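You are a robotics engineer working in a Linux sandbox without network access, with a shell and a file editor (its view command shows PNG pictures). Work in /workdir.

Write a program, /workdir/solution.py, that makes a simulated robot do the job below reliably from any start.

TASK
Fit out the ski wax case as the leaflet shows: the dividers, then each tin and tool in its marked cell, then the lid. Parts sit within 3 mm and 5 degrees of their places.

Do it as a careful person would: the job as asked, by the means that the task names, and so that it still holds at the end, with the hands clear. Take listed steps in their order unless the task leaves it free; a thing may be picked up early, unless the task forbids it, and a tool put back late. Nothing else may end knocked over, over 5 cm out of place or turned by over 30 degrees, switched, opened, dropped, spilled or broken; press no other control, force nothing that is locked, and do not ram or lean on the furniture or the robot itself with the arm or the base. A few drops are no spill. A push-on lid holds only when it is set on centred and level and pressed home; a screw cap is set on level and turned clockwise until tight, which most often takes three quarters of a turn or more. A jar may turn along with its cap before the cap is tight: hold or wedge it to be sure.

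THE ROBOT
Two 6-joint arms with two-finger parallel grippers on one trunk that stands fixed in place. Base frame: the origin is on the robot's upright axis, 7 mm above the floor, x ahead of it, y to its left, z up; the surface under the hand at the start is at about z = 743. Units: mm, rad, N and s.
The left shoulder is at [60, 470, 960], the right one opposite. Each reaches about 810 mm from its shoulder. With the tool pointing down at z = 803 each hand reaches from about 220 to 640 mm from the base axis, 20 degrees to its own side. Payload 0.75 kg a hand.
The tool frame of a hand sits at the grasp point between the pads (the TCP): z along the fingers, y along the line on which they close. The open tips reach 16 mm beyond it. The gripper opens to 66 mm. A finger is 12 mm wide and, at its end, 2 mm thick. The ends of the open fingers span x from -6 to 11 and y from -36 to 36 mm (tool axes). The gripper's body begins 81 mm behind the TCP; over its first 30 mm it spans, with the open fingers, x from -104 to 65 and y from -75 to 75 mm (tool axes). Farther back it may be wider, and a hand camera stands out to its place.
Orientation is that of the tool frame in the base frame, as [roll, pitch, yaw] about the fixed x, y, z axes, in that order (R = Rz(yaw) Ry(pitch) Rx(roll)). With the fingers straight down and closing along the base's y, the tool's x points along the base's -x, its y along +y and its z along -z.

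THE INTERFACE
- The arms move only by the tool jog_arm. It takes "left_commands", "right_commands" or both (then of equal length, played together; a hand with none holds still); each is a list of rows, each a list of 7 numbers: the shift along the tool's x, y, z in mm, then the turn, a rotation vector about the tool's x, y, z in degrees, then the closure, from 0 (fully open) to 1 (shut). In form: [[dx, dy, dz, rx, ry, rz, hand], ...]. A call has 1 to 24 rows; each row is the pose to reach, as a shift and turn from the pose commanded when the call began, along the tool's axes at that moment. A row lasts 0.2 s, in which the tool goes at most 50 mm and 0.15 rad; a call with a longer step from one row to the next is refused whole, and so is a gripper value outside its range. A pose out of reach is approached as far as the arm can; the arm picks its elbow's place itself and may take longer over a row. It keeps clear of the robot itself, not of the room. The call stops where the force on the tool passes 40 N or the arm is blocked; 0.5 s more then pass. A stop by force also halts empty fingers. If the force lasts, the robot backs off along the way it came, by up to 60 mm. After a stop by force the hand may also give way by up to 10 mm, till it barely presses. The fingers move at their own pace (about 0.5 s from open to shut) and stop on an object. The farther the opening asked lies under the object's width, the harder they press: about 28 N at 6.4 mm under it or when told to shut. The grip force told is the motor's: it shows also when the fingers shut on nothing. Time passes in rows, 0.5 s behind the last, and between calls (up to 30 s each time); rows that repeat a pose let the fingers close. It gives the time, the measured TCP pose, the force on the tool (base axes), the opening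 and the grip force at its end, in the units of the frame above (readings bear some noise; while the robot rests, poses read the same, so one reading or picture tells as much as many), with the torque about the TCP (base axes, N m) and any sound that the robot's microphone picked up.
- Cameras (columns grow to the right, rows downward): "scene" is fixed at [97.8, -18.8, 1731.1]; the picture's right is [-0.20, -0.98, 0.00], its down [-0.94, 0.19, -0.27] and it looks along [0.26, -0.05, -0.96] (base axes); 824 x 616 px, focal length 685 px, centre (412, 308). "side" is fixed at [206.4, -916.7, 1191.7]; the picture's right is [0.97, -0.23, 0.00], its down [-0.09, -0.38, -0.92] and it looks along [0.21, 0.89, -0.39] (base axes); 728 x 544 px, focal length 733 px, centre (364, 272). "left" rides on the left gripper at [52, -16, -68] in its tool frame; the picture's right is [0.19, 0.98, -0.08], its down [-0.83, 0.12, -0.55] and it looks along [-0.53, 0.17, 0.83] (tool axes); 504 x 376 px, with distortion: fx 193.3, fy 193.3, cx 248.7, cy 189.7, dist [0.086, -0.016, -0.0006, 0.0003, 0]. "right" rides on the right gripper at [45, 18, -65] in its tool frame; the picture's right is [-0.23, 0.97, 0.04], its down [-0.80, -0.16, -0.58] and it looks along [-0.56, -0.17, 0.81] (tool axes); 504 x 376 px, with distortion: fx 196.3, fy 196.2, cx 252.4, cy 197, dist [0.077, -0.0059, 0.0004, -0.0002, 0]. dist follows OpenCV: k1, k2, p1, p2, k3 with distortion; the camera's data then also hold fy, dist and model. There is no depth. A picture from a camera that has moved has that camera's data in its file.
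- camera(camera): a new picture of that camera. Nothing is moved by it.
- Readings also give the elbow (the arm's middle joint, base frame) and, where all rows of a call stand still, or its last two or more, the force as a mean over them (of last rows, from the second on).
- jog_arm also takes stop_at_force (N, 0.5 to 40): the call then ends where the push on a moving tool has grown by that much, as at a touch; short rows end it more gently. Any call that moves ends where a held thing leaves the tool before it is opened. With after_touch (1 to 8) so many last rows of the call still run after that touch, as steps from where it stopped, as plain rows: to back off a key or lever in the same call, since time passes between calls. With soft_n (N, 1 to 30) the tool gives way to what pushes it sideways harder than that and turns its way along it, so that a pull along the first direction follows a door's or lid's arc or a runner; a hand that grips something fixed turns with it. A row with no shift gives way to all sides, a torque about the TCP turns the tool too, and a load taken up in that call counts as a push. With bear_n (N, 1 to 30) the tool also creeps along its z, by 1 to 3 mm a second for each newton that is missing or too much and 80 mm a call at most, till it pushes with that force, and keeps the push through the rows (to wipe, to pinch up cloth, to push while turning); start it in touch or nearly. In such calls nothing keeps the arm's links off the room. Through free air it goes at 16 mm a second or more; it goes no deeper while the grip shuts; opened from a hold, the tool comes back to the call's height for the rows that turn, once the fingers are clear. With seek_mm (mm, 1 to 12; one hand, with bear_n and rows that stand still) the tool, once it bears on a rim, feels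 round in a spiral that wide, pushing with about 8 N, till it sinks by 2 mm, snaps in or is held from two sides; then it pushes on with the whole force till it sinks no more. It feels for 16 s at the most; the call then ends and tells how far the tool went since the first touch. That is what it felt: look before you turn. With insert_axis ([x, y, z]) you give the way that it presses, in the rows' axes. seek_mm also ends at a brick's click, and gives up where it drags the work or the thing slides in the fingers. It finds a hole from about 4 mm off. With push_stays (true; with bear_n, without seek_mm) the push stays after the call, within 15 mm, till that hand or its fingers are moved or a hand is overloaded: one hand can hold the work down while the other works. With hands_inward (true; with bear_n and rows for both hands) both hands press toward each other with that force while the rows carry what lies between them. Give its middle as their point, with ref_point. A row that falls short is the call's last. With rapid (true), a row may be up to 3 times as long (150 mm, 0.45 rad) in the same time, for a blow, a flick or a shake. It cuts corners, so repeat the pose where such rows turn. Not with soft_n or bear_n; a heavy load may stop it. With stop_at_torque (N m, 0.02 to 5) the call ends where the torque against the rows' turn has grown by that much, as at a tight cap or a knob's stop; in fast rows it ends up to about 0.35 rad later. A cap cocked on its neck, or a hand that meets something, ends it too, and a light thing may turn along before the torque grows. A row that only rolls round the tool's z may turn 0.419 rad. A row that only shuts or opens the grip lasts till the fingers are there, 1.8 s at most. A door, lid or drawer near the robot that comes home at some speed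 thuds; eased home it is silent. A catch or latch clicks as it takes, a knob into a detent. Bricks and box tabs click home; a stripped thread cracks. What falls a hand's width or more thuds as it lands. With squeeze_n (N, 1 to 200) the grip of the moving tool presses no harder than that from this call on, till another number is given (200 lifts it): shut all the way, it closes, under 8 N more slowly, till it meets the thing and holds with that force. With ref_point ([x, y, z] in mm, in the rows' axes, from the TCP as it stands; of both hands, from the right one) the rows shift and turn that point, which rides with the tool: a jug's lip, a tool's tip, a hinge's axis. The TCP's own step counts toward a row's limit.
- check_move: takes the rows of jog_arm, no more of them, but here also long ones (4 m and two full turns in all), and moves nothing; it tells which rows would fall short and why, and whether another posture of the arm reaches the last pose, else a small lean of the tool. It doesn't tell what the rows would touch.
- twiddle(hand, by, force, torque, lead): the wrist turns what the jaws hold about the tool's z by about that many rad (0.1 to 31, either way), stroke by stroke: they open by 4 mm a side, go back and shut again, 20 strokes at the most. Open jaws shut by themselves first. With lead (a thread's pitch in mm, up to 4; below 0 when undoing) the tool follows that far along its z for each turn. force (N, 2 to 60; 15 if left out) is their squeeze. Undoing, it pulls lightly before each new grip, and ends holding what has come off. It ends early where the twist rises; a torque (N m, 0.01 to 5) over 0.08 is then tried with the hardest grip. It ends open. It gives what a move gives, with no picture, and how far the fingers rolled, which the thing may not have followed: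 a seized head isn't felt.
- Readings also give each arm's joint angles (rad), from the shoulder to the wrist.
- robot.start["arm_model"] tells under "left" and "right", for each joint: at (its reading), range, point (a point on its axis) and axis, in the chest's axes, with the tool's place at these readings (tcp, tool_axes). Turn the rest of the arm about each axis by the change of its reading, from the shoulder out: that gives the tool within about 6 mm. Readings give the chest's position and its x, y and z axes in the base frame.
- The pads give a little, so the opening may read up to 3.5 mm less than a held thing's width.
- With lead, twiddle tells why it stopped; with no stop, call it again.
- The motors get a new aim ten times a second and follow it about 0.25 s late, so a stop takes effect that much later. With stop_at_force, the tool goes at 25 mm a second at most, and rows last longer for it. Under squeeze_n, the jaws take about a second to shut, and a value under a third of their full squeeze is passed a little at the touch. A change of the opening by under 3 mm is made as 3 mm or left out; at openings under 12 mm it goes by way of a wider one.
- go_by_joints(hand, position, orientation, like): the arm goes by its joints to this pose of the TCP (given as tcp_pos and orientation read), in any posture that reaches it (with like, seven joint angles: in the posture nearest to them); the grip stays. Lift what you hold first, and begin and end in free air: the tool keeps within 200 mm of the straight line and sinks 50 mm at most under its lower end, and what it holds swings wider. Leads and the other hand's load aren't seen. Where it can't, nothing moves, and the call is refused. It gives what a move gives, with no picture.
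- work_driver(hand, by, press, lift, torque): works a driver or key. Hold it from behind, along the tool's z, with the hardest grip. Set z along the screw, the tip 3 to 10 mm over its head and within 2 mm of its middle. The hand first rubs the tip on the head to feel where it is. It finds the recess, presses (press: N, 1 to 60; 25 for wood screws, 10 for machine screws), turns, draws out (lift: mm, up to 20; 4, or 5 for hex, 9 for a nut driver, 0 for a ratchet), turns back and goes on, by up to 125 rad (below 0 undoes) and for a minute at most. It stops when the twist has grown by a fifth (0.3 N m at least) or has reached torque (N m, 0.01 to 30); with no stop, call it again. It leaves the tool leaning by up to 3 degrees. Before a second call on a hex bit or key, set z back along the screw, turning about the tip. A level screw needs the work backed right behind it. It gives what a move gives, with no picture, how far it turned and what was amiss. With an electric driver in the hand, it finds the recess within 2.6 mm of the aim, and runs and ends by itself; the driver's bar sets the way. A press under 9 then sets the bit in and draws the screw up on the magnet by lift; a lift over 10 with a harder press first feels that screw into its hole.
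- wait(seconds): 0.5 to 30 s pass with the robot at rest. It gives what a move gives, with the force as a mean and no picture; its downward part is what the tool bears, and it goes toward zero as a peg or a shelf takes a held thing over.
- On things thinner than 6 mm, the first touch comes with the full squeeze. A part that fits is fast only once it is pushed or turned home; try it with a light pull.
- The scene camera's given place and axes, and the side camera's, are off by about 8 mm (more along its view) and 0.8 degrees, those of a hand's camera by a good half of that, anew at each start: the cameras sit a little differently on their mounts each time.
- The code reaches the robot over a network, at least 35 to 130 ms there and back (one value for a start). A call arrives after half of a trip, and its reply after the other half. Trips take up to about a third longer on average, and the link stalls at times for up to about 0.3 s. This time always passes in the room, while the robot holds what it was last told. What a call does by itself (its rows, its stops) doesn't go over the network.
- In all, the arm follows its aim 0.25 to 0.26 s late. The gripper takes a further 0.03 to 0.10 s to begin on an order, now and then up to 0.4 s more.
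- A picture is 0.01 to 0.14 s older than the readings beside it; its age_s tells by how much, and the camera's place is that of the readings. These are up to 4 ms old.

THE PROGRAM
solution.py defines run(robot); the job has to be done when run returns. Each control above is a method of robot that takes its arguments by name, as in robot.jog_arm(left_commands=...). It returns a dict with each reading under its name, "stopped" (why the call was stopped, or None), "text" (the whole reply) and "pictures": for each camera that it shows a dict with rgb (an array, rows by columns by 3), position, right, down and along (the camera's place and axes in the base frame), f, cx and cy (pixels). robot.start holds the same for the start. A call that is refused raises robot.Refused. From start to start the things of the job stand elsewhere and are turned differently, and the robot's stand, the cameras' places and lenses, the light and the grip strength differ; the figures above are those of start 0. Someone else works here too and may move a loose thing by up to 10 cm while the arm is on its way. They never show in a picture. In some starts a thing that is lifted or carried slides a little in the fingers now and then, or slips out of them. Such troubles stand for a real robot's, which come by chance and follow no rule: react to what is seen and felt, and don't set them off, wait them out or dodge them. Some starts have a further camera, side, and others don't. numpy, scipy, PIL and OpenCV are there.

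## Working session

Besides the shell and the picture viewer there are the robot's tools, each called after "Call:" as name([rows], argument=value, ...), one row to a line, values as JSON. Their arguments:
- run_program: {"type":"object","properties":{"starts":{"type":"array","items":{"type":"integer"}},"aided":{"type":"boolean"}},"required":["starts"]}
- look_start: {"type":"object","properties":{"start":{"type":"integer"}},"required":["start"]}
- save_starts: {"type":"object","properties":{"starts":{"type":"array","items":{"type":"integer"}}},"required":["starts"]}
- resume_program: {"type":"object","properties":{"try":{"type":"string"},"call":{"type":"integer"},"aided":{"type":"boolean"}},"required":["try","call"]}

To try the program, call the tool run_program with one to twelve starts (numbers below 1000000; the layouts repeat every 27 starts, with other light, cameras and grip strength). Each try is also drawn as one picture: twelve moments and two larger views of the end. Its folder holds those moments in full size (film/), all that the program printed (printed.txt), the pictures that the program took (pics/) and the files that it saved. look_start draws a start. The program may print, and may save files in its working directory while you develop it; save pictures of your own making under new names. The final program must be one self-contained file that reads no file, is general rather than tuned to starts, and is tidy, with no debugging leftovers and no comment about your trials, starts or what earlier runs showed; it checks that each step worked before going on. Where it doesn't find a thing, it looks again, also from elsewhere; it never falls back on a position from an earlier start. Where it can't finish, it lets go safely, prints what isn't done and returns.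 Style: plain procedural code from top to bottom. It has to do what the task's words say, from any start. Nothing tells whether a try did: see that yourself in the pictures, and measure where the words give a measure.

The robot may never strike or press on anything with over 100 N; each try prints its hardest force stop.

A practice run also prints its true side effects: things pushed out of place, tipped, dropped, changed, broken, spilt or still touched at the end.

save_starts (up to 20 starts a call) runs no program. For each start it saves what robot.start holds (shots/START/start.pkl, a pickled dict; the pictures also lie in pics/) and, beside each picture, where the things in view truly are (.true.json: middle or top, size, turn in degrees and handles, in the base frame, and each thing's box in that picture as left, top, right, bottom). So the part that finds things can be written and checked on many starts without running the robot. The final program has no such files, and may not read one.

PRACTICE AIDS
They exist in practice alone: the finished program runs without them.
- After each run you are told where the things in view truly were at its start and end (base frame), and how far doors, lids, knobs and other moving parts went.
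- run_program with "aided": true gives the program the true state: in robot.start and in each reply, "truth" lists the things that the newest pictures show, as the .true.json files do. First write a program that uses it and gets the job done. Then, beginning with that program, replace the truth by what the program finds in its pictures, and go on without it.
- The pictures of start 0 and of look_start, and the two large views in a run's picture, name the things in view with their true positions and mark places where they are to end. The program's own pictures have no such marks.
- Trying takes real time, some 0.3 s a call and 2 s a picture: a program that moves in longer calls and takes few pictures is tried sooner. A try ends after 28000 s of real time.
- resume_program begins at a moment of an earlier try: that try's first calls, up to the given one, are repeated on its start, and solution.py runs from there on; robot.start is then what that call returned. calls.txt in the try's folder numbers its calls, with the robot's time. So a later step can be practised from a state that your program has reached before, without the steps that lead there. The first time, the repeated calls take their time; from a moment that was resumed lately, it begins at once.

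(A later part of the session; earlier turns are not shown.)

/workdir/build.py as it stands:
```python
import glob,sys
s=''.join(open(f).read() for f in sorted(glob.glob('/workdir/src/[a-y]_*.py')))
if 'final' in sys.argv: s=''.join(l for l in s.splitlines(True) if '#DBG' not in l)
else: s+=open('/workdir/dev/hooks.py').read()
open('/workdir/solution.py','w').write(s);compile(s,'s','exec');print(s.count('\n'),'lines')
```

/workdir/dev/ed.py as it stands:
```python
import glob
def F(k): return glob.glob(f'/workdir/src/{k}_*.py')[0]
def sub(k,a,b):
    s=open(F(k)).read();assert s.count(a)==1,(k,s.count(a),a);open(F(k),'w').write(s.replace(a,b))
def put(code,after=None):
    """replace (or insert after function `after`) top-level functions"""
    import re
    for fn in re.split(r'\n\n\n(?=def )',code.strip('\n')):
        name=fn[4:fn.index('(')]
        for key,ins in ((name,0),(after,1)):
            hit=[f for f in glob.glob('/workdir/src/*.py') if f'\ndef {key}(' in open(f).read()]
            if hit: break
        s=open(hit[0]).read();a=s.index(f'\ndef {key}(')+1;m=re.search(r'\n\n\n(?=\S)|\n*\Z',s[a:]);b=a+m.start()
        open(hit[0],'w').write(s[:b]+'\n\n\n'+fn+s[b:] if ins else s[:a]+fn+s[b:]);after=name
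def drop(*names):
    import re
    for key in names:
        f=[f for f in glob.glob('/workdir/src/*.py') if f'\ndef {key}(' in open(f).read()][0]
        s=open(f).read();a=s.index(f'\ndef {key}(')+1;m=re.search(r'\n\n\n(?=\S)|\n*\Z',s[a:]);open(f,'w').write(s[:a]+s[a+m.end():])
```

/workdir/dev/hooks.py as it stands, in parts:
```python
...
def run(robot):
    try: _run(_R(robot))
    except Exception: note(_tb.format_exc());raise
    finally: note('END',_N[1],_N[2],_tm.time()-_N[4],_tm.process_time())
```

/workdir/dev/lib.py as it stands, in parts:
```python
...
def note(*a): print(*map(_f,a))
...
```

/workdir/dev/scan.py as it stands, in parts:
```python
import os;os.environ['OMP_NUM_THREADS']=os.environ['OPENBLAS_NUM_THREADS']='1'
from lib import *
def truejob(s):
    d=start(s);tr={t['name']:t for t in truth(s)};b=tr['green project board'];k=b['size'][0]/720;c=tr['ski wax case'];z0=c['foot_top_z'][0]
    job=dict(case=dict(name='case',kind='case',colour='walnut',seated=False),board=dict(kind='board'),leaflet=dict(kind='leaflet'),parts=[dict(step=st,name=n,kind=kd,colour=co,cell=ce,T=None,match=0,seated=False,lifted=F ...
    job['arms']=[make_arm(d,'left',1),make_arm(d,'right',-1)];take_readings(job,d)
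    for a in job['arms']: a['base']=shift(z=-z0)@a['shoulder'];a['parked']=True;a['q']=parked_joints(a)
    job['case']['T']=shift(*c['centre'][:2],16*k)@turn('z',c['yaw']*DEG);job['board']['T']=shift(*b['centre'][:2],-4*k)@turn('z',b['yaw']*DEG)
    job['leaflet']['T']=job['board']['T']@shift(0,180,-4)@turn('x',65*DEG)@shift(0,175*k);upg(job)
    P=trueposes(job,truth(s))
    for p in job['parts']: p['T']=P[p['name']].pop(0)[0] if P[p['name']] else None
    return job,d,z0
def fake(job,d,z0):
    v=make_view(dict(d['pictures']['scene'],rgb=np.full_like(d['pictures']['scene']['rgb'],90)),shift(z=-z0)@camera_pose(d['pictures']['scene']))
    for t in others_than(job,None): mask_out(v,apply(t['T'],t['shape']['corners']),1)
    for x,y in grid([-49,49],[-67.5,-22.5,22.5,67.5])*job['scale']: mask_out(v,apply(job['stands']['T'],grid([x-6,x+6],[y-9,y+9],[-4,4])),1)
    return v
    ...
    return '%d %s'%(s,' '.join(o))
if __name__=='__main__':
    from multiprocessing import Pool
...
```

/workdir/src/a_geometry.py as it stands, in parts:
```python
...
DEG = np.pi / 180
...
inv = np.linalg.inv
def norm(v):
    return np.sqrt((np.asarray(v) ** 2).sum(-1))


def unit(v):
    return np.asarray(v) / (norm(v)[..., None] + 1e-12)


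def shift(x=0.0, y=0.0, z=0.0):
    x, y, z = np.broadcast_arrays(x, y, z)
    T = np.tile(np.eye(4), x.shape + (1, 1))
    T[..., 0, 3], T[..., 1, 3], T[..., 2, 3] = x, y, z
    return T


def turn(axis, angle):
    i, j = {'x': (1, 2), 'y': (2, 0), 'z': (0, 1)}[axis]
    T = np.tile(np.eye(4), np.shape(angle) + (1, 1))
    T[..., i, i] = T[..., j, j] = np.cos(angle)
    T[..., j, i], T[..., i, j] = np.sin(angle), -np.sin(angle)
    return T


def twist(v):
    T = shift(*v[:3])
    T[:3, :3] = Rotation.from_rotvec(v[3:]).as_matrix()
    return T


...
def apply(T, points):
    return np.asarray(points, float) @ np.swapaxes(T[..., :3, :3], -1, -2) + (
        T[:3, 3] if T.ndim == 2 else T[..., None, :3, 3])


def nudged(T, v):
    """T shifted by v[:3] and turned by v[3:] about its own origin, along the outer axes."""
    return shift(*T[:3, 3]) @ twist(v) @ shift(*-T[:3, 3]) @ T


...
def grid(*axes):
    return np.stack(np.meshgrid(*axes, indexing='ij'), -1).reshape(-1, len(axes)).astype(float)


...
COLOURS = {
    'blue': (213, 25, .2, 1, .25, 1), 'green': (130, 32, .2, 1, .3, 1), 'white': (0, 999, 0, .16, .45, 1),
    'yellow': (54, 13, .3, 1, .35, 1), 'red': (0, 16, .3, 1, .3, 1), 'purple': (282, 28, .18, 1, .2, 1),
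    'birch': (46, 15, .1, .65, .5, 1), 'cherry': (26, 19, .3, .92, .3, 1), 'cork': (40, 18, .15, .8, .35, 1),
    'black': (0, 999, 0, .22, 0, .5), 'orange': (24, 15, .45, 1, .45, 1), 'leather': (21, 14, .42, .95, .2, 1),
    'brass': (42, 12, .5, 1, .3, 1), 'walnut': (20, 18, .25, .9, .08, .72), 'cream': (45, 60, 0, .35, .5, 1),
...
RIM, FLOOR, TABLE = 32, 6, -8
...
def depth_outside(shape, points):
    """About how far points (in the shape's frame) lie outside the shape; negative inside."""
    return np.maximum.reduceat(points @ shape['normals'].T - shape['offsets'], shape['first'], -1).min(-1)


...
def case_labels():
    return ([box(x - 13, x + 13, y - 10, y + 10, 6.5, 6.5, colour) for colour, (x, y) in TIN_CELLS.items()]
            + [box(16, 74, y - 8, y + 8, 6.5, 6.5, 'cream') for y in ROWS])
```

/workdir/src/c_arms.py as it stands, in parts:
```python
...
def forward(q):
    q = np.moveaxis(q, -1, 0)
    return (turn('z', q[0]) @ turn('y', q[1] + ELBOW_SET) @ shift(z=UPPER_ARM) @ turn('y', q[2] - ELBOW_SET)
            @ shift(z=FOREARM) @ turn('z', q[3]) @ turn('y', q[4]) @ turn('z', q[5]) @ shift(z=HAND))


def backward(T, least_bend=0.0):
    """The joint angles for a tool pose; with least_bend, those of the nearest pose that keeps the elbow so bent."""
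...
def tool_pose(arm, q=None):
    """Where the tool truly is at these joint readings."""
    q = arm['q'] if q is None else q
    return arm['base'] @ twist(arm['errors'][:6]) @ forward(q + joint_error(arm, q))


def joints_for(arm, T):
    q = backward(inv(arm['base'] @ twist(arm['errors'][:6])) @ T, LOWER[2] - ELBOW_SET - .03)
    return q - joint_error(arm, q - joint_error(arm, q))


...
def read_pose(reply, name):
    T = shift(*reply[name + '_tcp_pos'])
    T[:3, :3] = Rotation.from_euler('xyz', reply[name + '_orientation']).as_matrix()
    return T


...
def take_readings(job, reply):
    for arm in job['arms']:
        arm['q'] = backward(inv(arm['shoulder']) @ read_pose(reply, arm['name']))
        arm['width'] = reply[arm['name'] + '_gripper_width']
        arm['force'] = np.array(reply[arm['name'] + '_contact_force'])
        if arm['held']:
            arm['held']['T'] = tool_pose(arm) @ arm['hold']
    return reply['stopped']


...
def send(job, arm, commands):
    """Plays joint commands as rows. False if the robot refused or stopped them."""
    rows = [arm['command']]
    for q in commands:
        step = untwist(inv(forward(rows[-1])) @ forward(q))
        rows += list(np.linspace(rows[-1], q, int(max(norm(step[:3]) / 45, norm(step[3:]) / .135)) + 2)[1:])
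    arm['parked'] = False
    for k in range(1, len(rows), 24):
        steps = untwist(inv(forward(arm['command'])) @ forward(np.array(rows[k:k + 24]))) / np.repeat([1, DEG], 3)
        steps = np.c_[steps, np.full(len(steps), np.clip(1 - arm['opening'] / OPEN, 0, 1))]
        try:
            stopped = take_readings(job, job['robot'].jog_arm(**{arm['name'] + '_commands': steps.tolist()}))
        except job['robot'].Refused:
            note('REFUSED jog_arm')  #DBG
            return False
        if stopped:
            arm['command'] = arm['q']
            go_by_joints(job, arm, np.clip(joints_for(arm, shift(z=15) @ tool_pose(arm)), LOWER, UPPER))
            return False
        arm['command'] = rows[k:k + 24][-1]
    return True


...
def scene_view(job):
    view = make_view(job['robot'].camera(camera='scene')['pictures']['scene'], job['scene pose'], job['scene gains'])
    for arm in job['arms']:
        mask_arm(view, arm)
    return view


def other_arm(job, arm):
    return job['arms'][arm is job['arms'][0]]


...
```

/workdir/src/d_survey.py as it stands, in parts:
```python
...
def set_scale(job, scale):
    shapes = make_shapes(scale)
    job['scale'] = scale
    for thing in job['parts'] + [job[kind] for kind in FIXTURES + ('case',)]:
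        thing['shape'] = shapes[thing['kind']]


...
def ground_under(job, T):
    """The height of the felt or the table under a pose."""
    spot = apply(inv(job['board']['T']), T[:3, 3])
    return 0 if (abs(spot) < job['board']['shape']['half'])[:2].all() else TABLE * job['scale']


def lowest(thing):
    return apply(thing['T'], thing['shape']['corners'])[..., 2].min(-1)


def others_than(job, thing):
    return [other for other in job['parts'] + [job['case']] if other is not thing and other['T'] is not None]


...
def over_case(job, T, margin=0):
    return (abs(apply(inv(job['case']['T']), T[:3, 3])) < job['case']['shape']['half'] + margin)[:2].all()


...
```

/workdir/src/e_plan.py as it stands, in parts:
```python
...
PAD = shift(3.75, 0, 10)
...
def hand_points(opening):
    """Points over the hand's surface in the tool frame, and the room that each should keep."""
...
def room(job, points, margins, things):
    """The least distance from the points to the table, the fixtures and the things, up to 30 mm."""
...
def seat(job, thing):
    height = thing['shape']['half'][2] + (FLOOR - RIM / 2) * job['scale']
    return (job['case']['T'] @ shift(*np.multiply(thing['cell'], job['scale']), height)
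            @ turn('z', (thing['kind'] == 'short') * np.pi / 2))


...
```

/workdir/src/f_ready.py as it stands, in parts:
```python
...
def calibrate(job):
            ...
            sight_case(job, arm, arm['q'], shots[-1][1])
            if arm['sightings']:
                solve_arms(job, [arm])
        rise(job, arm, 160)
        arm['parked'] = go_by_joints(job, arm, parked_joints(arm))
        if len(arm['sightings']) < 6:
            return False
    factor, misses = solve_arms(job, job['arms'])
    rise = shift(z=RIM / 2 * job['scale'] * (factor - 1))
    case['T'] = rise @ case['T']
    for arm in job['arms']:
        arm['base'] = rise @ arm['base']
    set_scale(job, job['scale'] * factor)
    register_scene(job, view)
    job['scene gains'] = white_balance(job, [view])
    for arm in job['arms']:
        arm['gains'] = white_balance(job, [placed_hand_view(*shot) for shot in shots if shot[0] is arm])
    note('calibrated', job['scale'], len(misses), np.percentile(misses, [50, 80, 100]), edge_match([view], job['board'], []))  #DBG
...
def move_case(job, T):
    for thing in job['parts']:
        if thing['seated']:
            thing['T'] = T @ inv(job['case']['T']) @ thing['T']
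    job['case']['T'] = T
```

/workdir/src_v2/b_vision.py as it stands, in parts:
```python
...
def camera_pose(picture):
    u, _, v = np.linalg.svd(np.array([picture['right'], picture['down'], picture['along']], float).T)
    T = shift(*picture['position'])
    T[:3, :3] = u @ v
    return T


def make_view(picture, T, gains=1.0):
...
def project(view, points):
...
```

```bash
cd /workdir && cat >> build.py <<'E'
import symtable,builtins,re
body=s.split('# ---- development hooks')[0]
top=symtable.symtable(body,'s','exec');G={x.get_name() for x in top.get_symbols() if x.is_assigned() or x.is_imported()}
def walk(t):
    for x in t.get_symbols():
        n=x.get_name()
        if x.is_global() and n not in G and not hasattr(builtins,n) and (n not in('note','snap') or 'final' in sys.argv): print('UNDEFINED',t.get_name(),n)
        if x.is_local() and n in G and re.search(r'\ndef %s\('%n,body): print('SHADOW',t.get_name(),n)
    for c in t.get_children(): walk(c)
for c in top.get_children(): walk(c)
for n in G:
    if len(re.findall(r'\b%s\b'%n,''.join(l for l in body.splitlines(True) if '#DBG' not in l)))<2 and n!='run': print('UNUSED',n)
E
cd dev; python - <<'E'
from ed import *
s=open(F('f')).read().replace("    rise = shift","    growth = shift").replace("= rise @","= growth @");open(F('f'),'w').write(s)
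s=open('hooks.py').read().replace("note(_tb.format_exc());raise","note(_tb.format_exc());print('CRASH')");open('hooks.py','w').write(s)
E
cat > mock.py <<'E'
# mock.py START [event ...] : kinematic mock for code-path tests. events: skip=N (first N parts pre-seated) slip=name[:tilt] case=name nudge=name
import os;os.environ['OMP_NUM_THREADS']=os.environ['OPENBLAS_NUM_THREADS']='1'
from scan import *
import lib,colorsys
def rgbof(c):
    if c=='any': return np.array([120,110,100.])
    h,_,s0,s1,v0,v1=COLOURS[c];return 255*np.array(colorsys.hsv_to_rgb(h/360,(s0+s1)/2,(v0+v1)/2+.1))
class Mock:
    class Refused(Exception): pass
    def __init__(s,n,ev):
        s.w,s.d,s.z0=truejob(n);s.ev=ev;s.t=0;take_readings(s.w,s.d);s.start=s.d;s.rays={}
        s.w['parts']=[p for p in s.w['parts'] if p['T'] is not None]
        for a in s.w['arms']: a['cmd']=a['q']
        for p in s.w['parts'][:int(ev.get('skip',0))]: p['T']=seat(s.w,p);p['seated']=True
    def reply(s):
        r=dict(stopped=None,text='',time=s.t)
        for a in s.w['arms']:
            T=a['shoulder']@forward(a['q']);n=a['name']
            r.update({n+'_tcp_pos':T[:3,3],n+'_orientation':Rotation.from_matrix(T[:3,:3]).as_euler('xyz'),n+'_gripper_width':a['width'],n+'_contact_force':[0,0,0]})
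        return r
    def settle(s,p,tilt=None):
        T=p['T'] if tilt is None else shift(*apply(s.w['board']['T'],eval(s.ev.get('at','[-240,-50,0]'))))@turn('z',1.2)@turn(tilt[-1],float(tilt[:-1])*DEG)
        k=abs(T[2,:3]).argmax();u=T[:3,k]*np.sign(T[2,k]);T=nudged(T,[0,0,0,*unit(np.cross(u,Z))*np.arccos(min(u[2],1))]);p['T']=T
        p['T']=shift(z=(FLOOR*s.w['scale'] if over_case(s.w,T) else ground_under(s.w,T))-lowest(p))@T;p['seated']=over_case(s.w,T)
    def step(s,a,q,op):
        a['cmd']=a['q']=q;s.t+=.2;p=a['held'];T=tool_pose(a);o=other_arm(s.w,a)
        if p:
            p['T']=T@a['hold'];g=(FLOOR*s.w['scale'] if over_case(s.w,p['T']) else ground_under(s.w,p['T']))
            if s.ev.get('block')==p['colour'] and over_case(s.w,p['T']): g=32
            if lowest(p)<g-.3: a['q']=joints_for(a,shift(z=g-lowest(p))@T);p['T']=tool_pose(a)@a['hold']
            e=s.ev.get('slip','').split(':')
            if e[0]==p['colour'] and lowest(p)>50: s.ev.pop('slip');s.settle(p,e[1] if e[1:] else None);a['held']=None;a['width']=0
            if s.ev.get('case')==p['colour']: s.ev.pop('case');move_case(s.w,nudged(s.w['case']['T'],[-20,35,0,0,0,.15]))
            if op>a['width']+1:
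                a['held']=None
                if o['held'] is not p: s.settle(p)
        elif op<1 and a['width']>1:
            for p in s.w['parts']:
                y=np.linspace(-33,33,331);i=depth_outside(p['shape'],apply(inv(p['T'])@T@PAD,y[:,None]*Y))<0
                if i.any(): a.update(held=p,width=np.ptp(y[i])-.8,hold=shift(y=-y[i].mean())@inv(T)@p['T'])
        if not a['held']: a['width']=op
        pts,m=hand_points(a['width']);r=room(s.w,apply(tool_pose(a),pts),0*m,others_than(s.w,a['held']))
        if r<-2.5: lib.note('COLLIDE',a['name'],r)
    def jog_arm(s,**k):
        A=[a for a in s.w['arms'] if a['name']+'_commands' in k];T0=[forward(a['cmd']) for a in A]
        for rows in zip(*[k[a['name']+'_commands'] for a in A]):
            for a,T,r in zip(A,T0,rows): s.step(a,backward(T@twist(np.r_[r[:3],np.array(r[3:6])*DEG])),66*(1-r[6]))
        return s.reply()
    def go_by_joints(s,hand,position,orientation,like):
        a=s.w['arms'][hand=='right'];s.step(a,backward(inv(a['shoulder'])@read_pose({'_tcp_pos':position,'_orientation':orientation},'')),0 if a['held'] else a['width']);return s.reply()
    def camera(s,camera):
        p=dict(s.d['pictures'][camera])
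        if camera in('left','right'): a=s.w['arms'][camera=='right'];T=tool_pose(a)@a['mount']
        else: T=shift(z=-s.z0)@camera_pose(p)
        v=make_view(p,T);H,W=v['free'].shape
        if camera not in s.rays:
            r=(grid(range(H),range(W))[:,::-1]-v['centre'])/v['focal']
            if v['dist'] is not None: r=cv2.undistortPoints(r[None],np.eye(3),np.array(v['dist'],float)).reshape(-1,2)
            s.rays[camera]=np.c_[r,np.ones(len(r))].reshape(H,W,3).astype('f')
        im=np.full((H,W,3),(170,120,90),'f');zb=np.full((H,W),1e9,'f')
        for t in [s.w['board'],s.w['case']]+s.w['parts']:
            if s.ev.get('hide')==t.get('colour','-') and camera=='scene': continue
            sh=t['shape'];B=inv(t['T'])@T;px=project(v,apply(t['T'],sh['edges'][:,:3]));x0,y0=np.clip(px.min(0)-9,0,9999).astype(int);x1,y1=np.clip(px.max(0)+9,0,9999).astype(int)
            R=s.rays[camera][y0:y1,x0:x1]@B[:3,:3].T.astype('f');I,Zb=im[y0:y1,x0:x1],zb[y0:y1,x0:x1]
            if not R.size: continue
            for i,j in zip(sh['first'],sh['first'][1:]+[len(sh['normals'])]):
                N=sh['normals'][i:j].astype('f');rate=np.tensordot(N,R,(1,2))+1e-9;u=((sh['offsets'][i:j]-N@B[:3,3]).astype('f'))[:,None,None]/rate
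                en=np.where(rate<0,u,0);e=en.max(0);hit=(e<np.where(rate>0,u,1e9).min(0))&(e<Zb)&(e>0)
                if not hit.any(): continue
                n=N[en[:,hit].argmax(0)];P=(B[:3,3]+R[hit]*e[hit][:,None]+Z*sh['half'][2])/s.w['scale'];k=sh['first'].index(i)
                c=np.tile(rgbof(dict(brush=[0,'any'],flask=[0,'white'],lid=[0,'any','brass']).get(t['kind'],[0]*99)[k] or t.get('colour','felt')),(len(P),1))
                if t['kind']=='board': c[(abs(P[:,:2])>[351.5,146.5]).any(1)]=(220,190,120)
                if t['kind']=='tin': c[(P[:,2]>53.9)&(abs(P[:,0])<7)&(abs(P[:,1])<2)]=30 if t['colour'] in('white','yellow') else 250
                if t['kind']=='case' and k==0:
                    for o,_,_,col in case_labels(): c[((P[:,:2]>o[0])&(P[:,:2]<o[2])).all(1)]=rgbof(col)*1.3
                    c*=.8
                I[hit]=c*(.7+n@t['T'][:3,:3].T@[.13,.08,.35])[:,None];Zb[hit]=e[hit]
        p['rgb']=np.clip(cv2.GaussianBlur(im,(0,0),.7)+np.random.randn(H,W,1)*2,0,255).astype('u1');return dict(pictures={camera:p})
if __name__=='__main__':
    ev=dict(a.split('=') for a in sys.argv[2:]);m=Mock(int(sys.argv[1]),ev);d='/workdir/runs/mock_start'+sys.argv[1];os.system('rm -rf '+d);os.makedirs(d);os.chdir(d)
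    exec(open('/workdir/dev/hooks.py').read(),lib.__dict__);cal=lib.calibrate
    def c2(job):
        if 'skip' not in ev: return cal(job)
        set_scale(job,m.w['scale'])
        for k in ('case','board','stands','leaflet'): job[k]['T']=m.w[k]['T']
        for a,b in zip(job['arms'],m.w['arms']): a['base']=b['base']
        job['scene pose']=shift(z=-m.z0)@camera_pose(m.d['pictures']['scene']);job['scene gains']=1
        for p in job['parts'][:int(ev['skip'])]: p['T']=seat(job,p);p['seated']=True
        return True
    lib.calibrate=c2;lib.run(m)
    print([(p['name'],round(norm((p['T']-seat(m.w,p))[:3,3]),1),round(p['T'][2,2],1)) for p in m.w['parts'][4:] if norm((p['T']-seat(m.w,p))[:3,3])>2 or p['T'][2,2]<.9])
E
cd ..; python build.py; cd dev; (time timeout 550 python mock.py 0 skip=9 slip=yellow:90y case=black; python sm.py mock) & (timeout 550 python mock.py 44 skip=10 hide=orange); wait; tail -8 ../runs/mock_start*/log.txt | cut -c1-200
```

```text
1627 lines
SHADOW edge_profiles line
SHADOW edge_profiles run
SHADOW outline_candidates level
SHADOW outline_candidates line
Not in place: cork, brush, flask, lid.
[('yellow tin', np.float64(7.4), np.float64(1.0)), ('cork', np.float64(12.5), np.float64(1.0)), ('brush', np.float64(11.4), np.float64(1.0)), ('flask', np.float64(312.8), np.float64(1.0)), ('lid', np.float64(314.1), np.float64(1.0))]
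0:  MISSING#1 yel<LOST> MISSING#4 yel* MISSING#10 yel!UNSEATED#17 MISSING#18 yel?#20 MISSING#21 yel{-2,3,-5°}!UNSEATED#28 MISSING#29 yel!UNSEATED#36 MISSING#37 yel{0,1,5°} MISSING#45 bru!NOCASE#48<SEARCHED> MISSING#49 bru~~!UNSEATED#56 MISSING#57 bru~~!UNSEATED#66 MISSING#67 bru{1,5,-3°}{-1,-5,3°}~~!UNSEATED#76 MISSING#77 bru~~!UNSEATED#86 MISSING#87 bru{0,5,-2°}{-1,-4,3°}~~!UNSEATED#96 MISSING#97 bru~~!UNSEATED#106 MISSING#107 bru~~!UNSEATED#117 MISSING#118 bru~~!UNSEATED#127 MISSING#128 bru{1,-4,4°}~~!UNSEATED#137 MISSING#138 bru{-12,20,-28°}{5,-12,12°}~~~~~~<GIVEUP> MISSING#150 bru{-1,-9,14°}~~!UNSEATED#157 MISSING#158 cor~~!UNSEATED#172 cor~~!UNSEATED#182 cor~~!UNSEATED#192 cor~~!UNSEATED#202 cor~~!UNSEATED#212 cor~~!UNSEATED#222 cor~~!UNSEATED#232 cor~~!UNSEATED#243 cor~~!UNSEATED#253 cor~~!UNSEATED#264 cor~~!UNSEATED#275 cor~~!UNSEATED#285 | 1276s 3min
44:  MISSING#1 cor~~~!UNSEATED#11 MISSING#12 cor{-2,3,3°}~~~!UNSEATED#23 MISSING#24 cor{-1,4,2°}!UNSEATED#32 MISSING#33 cor{-1,3,3°}~~~~!UNSEATED#43 MISSING#44 cor{-1,3,1°}~~!UNSEATED#54 MISSING#55 cor(11){-1,4,2°}~~~~!UNSEATED#66 MISSING#67 cor(12){-1,4,2°}~~~!UNSEATED#77 MISSING#78 cor{-0,3,0°}!UNSEATED#86 MISSING#87 cor(11){-2,5,3°}~~!UNSEATED#97 MISSING#98 cor(13)~~~~!UNSEATED#108 MISSING#109 cor(18){-0,3,0°}!UNSEATED#117 MISSING#118 cor(13)~~!UNSEATED#128 MISSING#129 bru*(20) MISSING#134 bru{0,4,-1°}!UNSEATED#142 MISSING#143 bru MISSING#146 bru~~!UNSEATED#156 MISSING#157 bru~~!UNSEATED#167 MISSING#168 bru{-1,3,-2°}~~!UNSEATED#178 MISSING#179 bru~~!UNSEATED#189
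Not in place: cork, brush, flask, lid.
[('cork', np.float64(11.8), np.float64(1.0)), ('brush', np.float64(9.4), np.float64(1.0)), ('flask', np.float64(215.1), np.float64(1.0)), ('lid', np.float64(281.0), np.float64(1.0))]
real	3m50.120s
user	3m35.439s
sys	0m5.992s
tail: option used in invalid context -- 8
```

```bash
cd /workdir; ls; wc -l src/*; cat src/g_work.py
```

```text
build.py
dev
pics
runs
shots
solution.py
src
src_v1
src_v2
start0
v
  192 src/a_geometry.py
  294 src/b_vision.py
  229 src/c_arms.py
  176 src/d_survey.py
  225 src/e_plan.py
  109 src/f_ready.py
  372 src/g_work.py
 1597 total
# ---------------------------------------------------------------- picking and placing

def refine(job, views, thing):
    """Refines a loose part's pose, and which way round it is, from close views. False if the last doesn't show it."""
    others, guesses, kind, upright = others_than(job, thing), [], thing['kind'], abs(thing['T'][2, 2]) > .7
    lean = .12 if kind == 'flask' or thing['lifted'] or not upright else .006
    spin = 0 if kind == 'tin' and upright else .6 / thing['shape']['half'].max()
    for angle in (0, np.pi) if kind == 'long' or not upright and kind not in ('tin', 'cork') else (0,):
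        guess = dict(thing, T=thing['T'] @ turn('xyz'[abs(thing['T'][2, :3]).argmax()], angle))
        for spread in (4, 1.5):
            guess['T'] = fit(views, guess, others, [spread, spread, 1.5 + 15 * lean, lean, lean, spin * spread])
        guesses.append(guess)
    best = max(guesses, key=lambda guess: edge_match(views, guess, others) + .3 * colour_match(views, guess, others)[0])
    edges, (colour, share) = edge_match(views[-1:], best, others), colour_match(views[-1:], best, others)
    note('  refine', thing['name'], edges, colour, share, best['T'][:3, 3] - thing['T'][:3, 3], lowest(best))  #DBG
    found = edges > (.3 if kind in DIVIDERS else .42) and colour > .5 and share > .1
    if found:
        thing['T'] = best['T']
    return found


def tell_ends(job, thing):
    """Looks at both ends of a fallen tin, and takes the one with the stronger print for its top."""
    views = [view for end in (1, -1) for view in glance(job, thing['T'][:3, 3], (45, 58), end * thing['T'][:3, 2])]
    if views:
        refine(job, views, thing)
    contrasts = []
    for end in (1, -1):
        points = apply(thing['T'], grid(*[np.linspace(-8, 8, 11)] * 2, [end * (thing['shape']['half'][2] + .3)]))
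        found = []
        for view in views:
            seen = in_sight(view, points, others_than(job, thing))
            if seen.mean() > .7 and end * thing['T'][:3, 2] @ unit(view['T'][:3, 3] - points[0]) > .25:
                rgb = sample(cv2.GaussianBlur(view['rgb'], (0, 0), .6), project(view, points[seen]))
                dark, light = np.percentile(rgb, [5, 95], axis=0)
                found.append((light - dark).max() / (light.max() + 20))
        contrasts.append(max(found, default=.15))
    if contrasts[1] > contrasts[0]:
        thing['T'] = thing['T'] @ turn('x', np.pi)
    snap(job, 'ends ' + thing['name'], views, contrasts)  #DBG


def approach(job, plan):
    """Brings the open fingers round the thing, looking at it on the way. False if it isn't there or can't be reached."""
    arm, thing, views = plan['arm'], plan['thing'], []
    park(job, other_arm(job, arm))
    job['worker'], thing['T'], arm['opening'] = arm, plan['start'], OPEN
    T = thing['T'] @ plan['grasp']
    for height, back in ((HOVER + 15, 35), (HOVER - 20, 0)):
        travel(job, arm, shift(*back * unit(T[:2, 0]), height) @ T)
        views.append(hand_view(job, arm))
    found = refine(job, views, thing)
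    for other in others_than(job, thing)[:-1]:
        if not other['seated'] and depth_outside(other['shape'], apply(inv(other['T']), T[:3, 3])) < 50:
            refine(job, views, other)
    snap(job, 'pick ' + thing['name'], views, found)  #DBG
    if not found:
        job['vain look'] = views[-1:]
    elif norm((thing['T'] - seat(job, thing))[:3, 3]) < 4:
        check_seat(job, views, thing)
    T = thing['T'] @ plan['grasp']
    tightness, opening = finger_room(job, thing, T, plan['width'])
    in_reach = tightness < np.inf and joint_room(joints_for(arm, T)) > -.05 and T[:3, 1] @ tool_pose(arm)[:3, 1] > .8
    if not found or not in_reach or thing['seated']:
        return False
    over = apply(thing['T'], thing['shape']['corners'])[:, 2].max() - apply(T, FINGER)[:, 2].min()
    arm['opening'] = opening
    move(job, arm, shift(z=over + 10 + abs(T[2, 1]) * opening / 2) @ T, 6, within=2)
    views.append(hand_view(job, arm))
    found = refine(job, views, thing)
    snap(job, 'last look', views[-1:], found)  #DBG
    T = thing['T'] @ plan['grasp']
    return found and move(job, arm, T, 4, within=1.5) and norm(tool_pose(arm)[:3, 3] - T[:3, 3]) < 4


def pick(job, plan):
    """Grips the thing and lifts it. False if the hand comes up empty."""
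    arm, thing = plan['arm'], plan['thing']
    if approach(job, plan):
        opening = arm['opening']
        set_fingers(job, arm, 0)
        slid = untwist(inv(tool_pose(arm)) @ thing['T'] @ plan['grasp'])
        note('  gripped', arm['width'], plan['width'], slid)  #DBG
        if min(plan['width'], 33) - 4 < arm['width'] < plan['width'] + 3:
            arm.update(held=thing, hold=twist(slid * [1, 0, 1, 0, 1, 0]) @ inv(plan['grasp']), origin=thing['T'], misses=0)
            thing['lifted'] = True
            work_loose(job, arm)
        else:
            set_fingers(job, arm, opening)
    rise(job, arm, HOVER + (plan['start'] @ plan['grasp'])[2, 3])
    return still_held(arm)


def rise(job, arm, z):
    T = tool_pose(arm)
    move(job, arm, shift(z=max(z - T[2, 3], 0)) @ T, 15)


def work_loose(job, arm):
    """Lifts the held thing a little, twisting it to and fro where it sticks."""
    T = tool_pose(arm)
    move(job, arm, shift(z=14) @ T, 5)
    for angle in (.04, .07, .1):
        if tool_pose(arm)[2, 3] < T[2, 3] + 10 and still_held(arm):
            note('  stuck', tool_pose(arm)[2, 3] - T[2, 3], arm['force'])  #DBG
            poses = [nudged(T, [0, 0, 16, 0, 0, angle * np.sin(k * np.pi / 3)]) for k in range(1, 13)]
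            follow(job, arm, joints_for(arm, np.array(poses)))


def still_held(arm):
    if arm['held'] and arm['width'] < (2.5 if arm['held']['kind'] in DIVIDERS else 8):
        note('LOST', arm['held']['name'], arm['held']['T'][:3, 3])  #DBG
        arm['held'] = None
    return arm['held'] is not None


def track_held(job, arm, views):
    """Measures how the thing lies between the pads, where it may have slid, swung, or been squeezed square."""
    thing, pad = arm['held'], tool_pose(arm) @ PAD
    others, spin = others_than(job, thing), .02 if thing['kind'] in ('flask', 'lid') else .004
    skew = np.cross(arm['hold'][:3, 1], Y) * np.sign(arm['hold'][1, 1]) * (thing['kind'] in ('cork', 'brush'))
    slack = norm(skew) / 2 * (norm(skew) > .05) + .06 * (thing['kind'] == 'lid')

    def trial(turning, spread):
        guess = dict(thing, T=pad @ twist([0, 0, 0, *turning]) @ inv(pad) @ thing['T'])
        spreads = [spread, .4 + 8 * slack, spread, .004 + slack / 3, spread / 50, spin + slack / 3]
        guess['T'] = fit(views, guess, others, spreads, pad[:3, :3])
        return edge_match(views, guess, others) - .0025 * spread ** 2, guess['T']

    shares = (0, .5, 1) if norm(skew) > .05 else (0,)
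    trials = [trial(share * skew, spread) for share in shares for spread in (.5, 4)]
    if max(value for value, _ in trials) < .55:
        trials += [trial(swing * Y + skew, 7) for swing in (-.6, -.3, 0, .3, .6)]
    value, T = max(trials, key=lambda entry: entry[0])
    note('  held', [t[0] for t in trials], untwist(inv(pad) @ T @ inv(thing['T']) @ pad) * [1, 1, 1, 57, 57, 57], arm['width'])  #DBG
    thing['T'], arm['hold'] = T, inv(tool_pose(arm)) @ T


def watch(job, arm, thing):
    """Views from both hands, by which the case's pose is brought up to date. None if they don't show it near there."""
    case, others, covered = job['case'], others_than(job, job['case']), thing['kind'] == 'lid'
    views = [hand_view(job, one) for one in (arm, other_arm(job, arm)) if not one['parked']]
    for spread, view in itertools.product((2, 9), views[covered:]):
        T = fit([view], case, others, [spread, spread, 0, 0, 0, spread / 160])
        value, moved = edge_match([view], dict(case, T=T), others), norm((T - case['T'])[:3, 3])
        note('  track_case', view is views[0], value, untwist(inv(case['T']) @ T) * [1, 1, 1, 57, 57, 57])  #DBG
        if value > (.5 if view is views[0] or moved > 2.5 else .4):
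            if view is views[0] or covered or moved > 2.5:
                move_case(job, T)
            break
    else:
        if not covered or lowest(thing) > RIM and len(views) > 1:
            snap(job, 'no case', views)  #DBG
            return None
    for view in views[1:]:
        T = fit([view], case, others, [1, 1, 1, .004, .004, .004])
        note('  side', edge_match([view], dict(case, T=T), others), untwist(inv(case['T']) @ T) * [1, 1, 1, 57, 57, 57])  #DBG
        view['T'] = case['T'] @ inv(T) @ view['T']
    return views


def height_over(thing, goal):
    """How far the thing's highest-standing corner is above its place."""
    return apply(thing['T'] - goal, thing['shape']['corners'])[:, 2].max()


def sink(job, arm, goal, height, sway=0.0, step=2.5):
    """Takes the held thing steadily to a height over the goal, swaying it so that it finds its way."""
    if still_held(arm):
        start = arm['held']['T'][2, 3] - goal[2, 3]
        k = np.arange(24 if sway else min(int(abs(start - height) / step) + 2, 24))
        path = shift(sway * np.sin(.82 * k), sway * np.sin(.55 * k), np.linspace(start, height, len(k) + 1)[1:]) @ goal
        follow(job, arm, joints_for(arm, path @ inv(arm['hold'])))
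    return still_held(arm)


def line_up(job, arm, goal, height):
    """Comes down to a height over the goal until the held thing arrives true. Gives the aim that brought it there."""
    thing, aim = arm['held'], goal
    for _ in range(5):
        sink(job, arm, aim, height + 9)
        sink(job, arm, aim, height, step=1)
        miss = untwist(inv(goal) @ thing['T']) * [1, 1, 0, 0, 0, 1]
        note('   line_up', untwist(inv(goal) @ thing['T']) * [1, 1, 1, 57, 57, 57])  #DBG
        if max(abs(miss[0]), abs(miss[1]) + abs(miss[5]) * thing['shape']['half'][0]) < .6:
            break
        aim = aim @ twist(-.5 * miss / max(norm(miss), 1))
    return aim


def insert(job, arm, cell):
    """Lowers the held thing into its place stage by stage, backing up and swaying it where it catches."""
    thing, depth = arm['held'], (RIM - FLOOR) * job['scale']
    close_fit, aim, sway = thing['kind'] in DIVIDERS + ('lid',), HOVER, 0
    for _ in range(20):
        views = still_held(arm) and watch(job, arm, thing)
        if not views:
            break
        track_held(job, arm, views)
        goal = job['case']['T'] @ cell
        height = height_over(thing, goal)
        snap(job, 'insert ' + thing['name'], views, aim, sway)  #DBG
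        note('  stage', aim, height, untwist(inv(goal) @ thing['T']) * [1, 1, 1, 57, 57, 57], arm['force'])  #DBG
        if aim < 0 and height < (7 if aim < -15 else 1.5):
            return True
        if aim < depth and height > max(aim + 4, 1.5):
            sway += .5
            sink(job, arm, goal, height + 4)
        elif aim > 0 and height < depth - 5:
            sway = 0
        if sway > 2.5 or joint_room(joints_for(arm, goal @ inv(arm['hold']))) < -.05:
            note('GIVEUP', sway, joints_for(arm, goal @ inv(arm['hold'])))  #DBG
            break
        if aim == HOVER:
            aim = depth + 11
        elif height > depth - 5:
            aim = min(height, depth) - 6.5
            if close_fit and still_held(arm) and height_over(thing, goal) > depth:
                goal = line_up(job, arm, goal, depth + 2)
        else:
            aim = height - 12 if height > 14 and close_fit else -3 - min(14 * sway, 14) * (aim < 0)
        sink(job, arm, goal, aim, max(sway - .5, 0), 1 if close_fit else 2.5)
    return False


def let_go(job, arm, opening):
    arm['held'] = None
    send(job, arm, [arm['q'] + friction(arm['q'])[0]])
    set_fingers(job, arm, max(opening, arm['width'] + 5))
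    T = tool_pose(arm)
    move(job, arm, shift(z=25) @ T, 5)
    move(job, arm, shift(z=HOVER) @ T, 20)
    set_fingers(job, arm, OPEN)


def check_seat(job, views, thing):
    """Marks the thing as seated if the views show it in its place."""
    others = others_than(job, thing)
    place = min(seat(job, thing) @ symmetries(thing), key=lambda T: norm(untwist(inv(T) @ thing['T'])[3:]))
    play = .5 if thing['kind'] in DIVIDERS else 1.2
    home = dict(thing, T=fit(views, dict(thing, T=place), others, [play, play, .4, .004, .004, play / 80]))
    loose = dict(thing, T=fit(views, thing, others, [3, 3, 4, .06, .06, .03]))
    values = [edge_match(views, guess, others) for guess in (home, loose)]
    off = untwist(inv(place) @ loose['T'])
    thing['seated'] = (colour_match(views, home, others)[0] > .6 and values[0] > .4
                       and (values[0] > values[1] - .1 or norm(off[:3]) < 2.8 and norm(off[3:5]) < 4 * DEG))
    thing['T'] = (home if thing['seated'] else loose)['T']
    snap(job, 'placed ' + thing['name'], views, thing['seated'], values, off * [1, 1, 1, 57, 57, 57])  #DBG


def put_in(job, plan):
    """Takes the held thing to its seat and lets it go there; if it won't go in, lifts it clear again."""
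    arm, thing, cell = plan['arm'], plan['thing'], inv(job['case']['T']) @ plan['goal']
    over = shift(z=HOVER - 20 * (thing['kind'] in DIVIDERS)) @ plan['goal'] @ inv(arm['hold'])
    travel(job, arm, over)
    if not still_held(arm):
        return
    stand_by(job, arm, plan['goal'])
    if insert(job, arm, cell):
        let_go(job, arm, plan['release'])
        views = watch(job, arm, thing)
        if views:
            check_seat(job, views, thing)
    elif still_held(arm):
        arm['misses'] += 1
        sink(job, arm, level(thing['T'], thing['T'][2, 3]), 25)
        rise(job, arm, over[2, 3])


def put_down(job, plan):
    """Sets the held thing down on a free spot, unless that is out of reach as the thing now lies in the hand."""
    arm = plan['arm']
    for _ in range(2):
        travel(job, arm, shift(z=HOVER) @ plan['goal'] @ inv(arm['hold']))
        if not still_held(arm):
            return
        track_held(job, arm, [hand_view(job, arm)])
        snap(job, 'down ' + plan['thing']['name'], [hand_view(job, arm)])  #DBG
        T = plan['goal'] @ inv(arm['hold'])
        if joint_room(joints_for(arm, T)) < -.1 or finger_room(job, plan['thing'], T, arm['width'], [1])[0] == np.inf:
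            return
    sink(job, arm, plan['goal'], 8, step=10)
    sink(job, arm, plan['goal'], -3)
    let_go(job, arm, plan['release'])


# ---------------------------------------------------------------- the job

def choose_carry(job, view, things):
    """The next carry: straight to a seat if that is easy, else by way of a free spot, else of what is in the way."""
    plans, arm = [], job['worker']
    if arm['held'] and arm['misses'] > 1:
        return plan_carry(job, arm['held'], free_stops(job, view, arm['held']))
    for thing in things:
        plans.append(plan_carry(job, thing, [seat(job, thing)]))
        if plans[-1] and plans[-1]['cost'] < 6:
            return plans[-1]
    plans += [plan_carry(job, thing, [seat(job, thing)], free_stops(job, view, thing)) for thing in things]
    if any(plans):
        return min(filter(None, plans), key=lambda plan: plan['cost'])
    if arm['held']:
        return plan_carry(job, arm['held'], free_stops(job, view, arm['held']))
    pairs = [(thing, other) for thing in things for other in others_than(job, thing)[:-1] if not other['seated']]
    for thing, other in sorted(pairs, key=lambda pair: norm((pair[0]['T'] - pair[1]['T'])[:3, 3])):
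        if norm((thing['T'] - other['T'])[:3, 3]) < 170:
            stops = [T for T in free_stops(job, view, other) if norm((thing['T'] - T)[:3, 3]) > 170]
            plan = plan_carry(job, other, stops)
            if plan:
                return plan
    return None


def fit_out(job):
    """Carries one thing after another until all are seated, or the next one can't be."""
    while not all(thing['seated'] for thing in job['parts']):
        view, held = look_over(job), job['worker']['held']
        step = min(thing['step'] for thing in job['parts'] if not thing['seated'])
        due = [held] if held else [thing for thing in job['parts'] if thing['step'] == step and not thing['seated']]
        due = sorted((thing for thing in due if thing['setbacks'] < 12), key=lambda thing: thing['setbacks'] // 3)
        if not due:
            return
        if not held:
            look_closer(job, view, max(due, key=lambda thing: thing['match']))
            for thing in due:
                if thing['kind'] == 'tin' and thing['T'] is not None and thing['T'][2, 2] < .7:
                    tell_ends(job, thing)
        plan = choose_carry(job, view, [thing for thing in due if thing['T'] is not None])
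        note('PLAN', plan and [plan['thing']['name'], plan['arm']['name'], plan['cost'], 2 - over_case(job, plan['goal']), plan['release'], np.arccos(-plan['grasp'][2, 2]) / DEG, np.arcsin(plan['grasp'][2, 1]) / DEG, (plan['grasp'] @ PAD)[:3, 3]])  #DBG
        if plan and (held or pick(job, plan)):
            (put_in if over_case(job, plan['goal']) else put_down)(job, plan)
        for thing in due:
            if not plan or plan['thing'] is thing or plan['thing']['step'] != step:
                thing['setbacks'] += 1 if plan else 4


def finish(job):
    """Sets down what is still in a hand, and takes both hands clear."""
    arm = job['worker']
    for _ in range(3):
        if still_held(arm):
            thing = arm['held']
            stops = free_stops(job, look_over(job), thing)
            if arm['held']:
                put_down(job, plan_carry(job, thing, stops) or dict(arm=arm, thing=thing, goal=arm['origin'], release=0))
    park_both(job)


def new_job(robot):
    start = robot.start
    arms = [make_arm(start, 'left', 1), make_arm(start, 'right', -1)]
    parts = [dict(zip(('step', 'name', 'kind', 'colour', 'cell'), part),
                  T=None, match=0, seated=False, lifted=False, setbacks=0) for part in PARTS]
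    job = dict(robot=robot, arms=arms, worker=arms[0], parts=parts, **{kind: dict(kind=kind) for kind in FIXTURES},
               case=dict(name='case', kind='case', colour='walnut', seated=False))
    job['trunk']['T'] = shift(z=SHOULDER_HEIGHT - 310)
    set_scale(job, .96)
    take_readings(job, start)
    return job


def run(robot):
    job = new_job(robot)
    for arm in job['arms']:
        arm['command'] = arm['q']
        arm['parked'] = go_by_joints(job, arm, parked_joints(arm))
    if any(calibrate(job) for _ in range(3)):
        fit_out(job)
        finish(job)
    else:
        print('The case was not found.')
    missing = [thing['name'] for thing in job['parts'] if not thing['seated']]
    print('Not in place: ' + ', '.join(missing) + '.' if missing else 'The case is fitted out and closed.')
```

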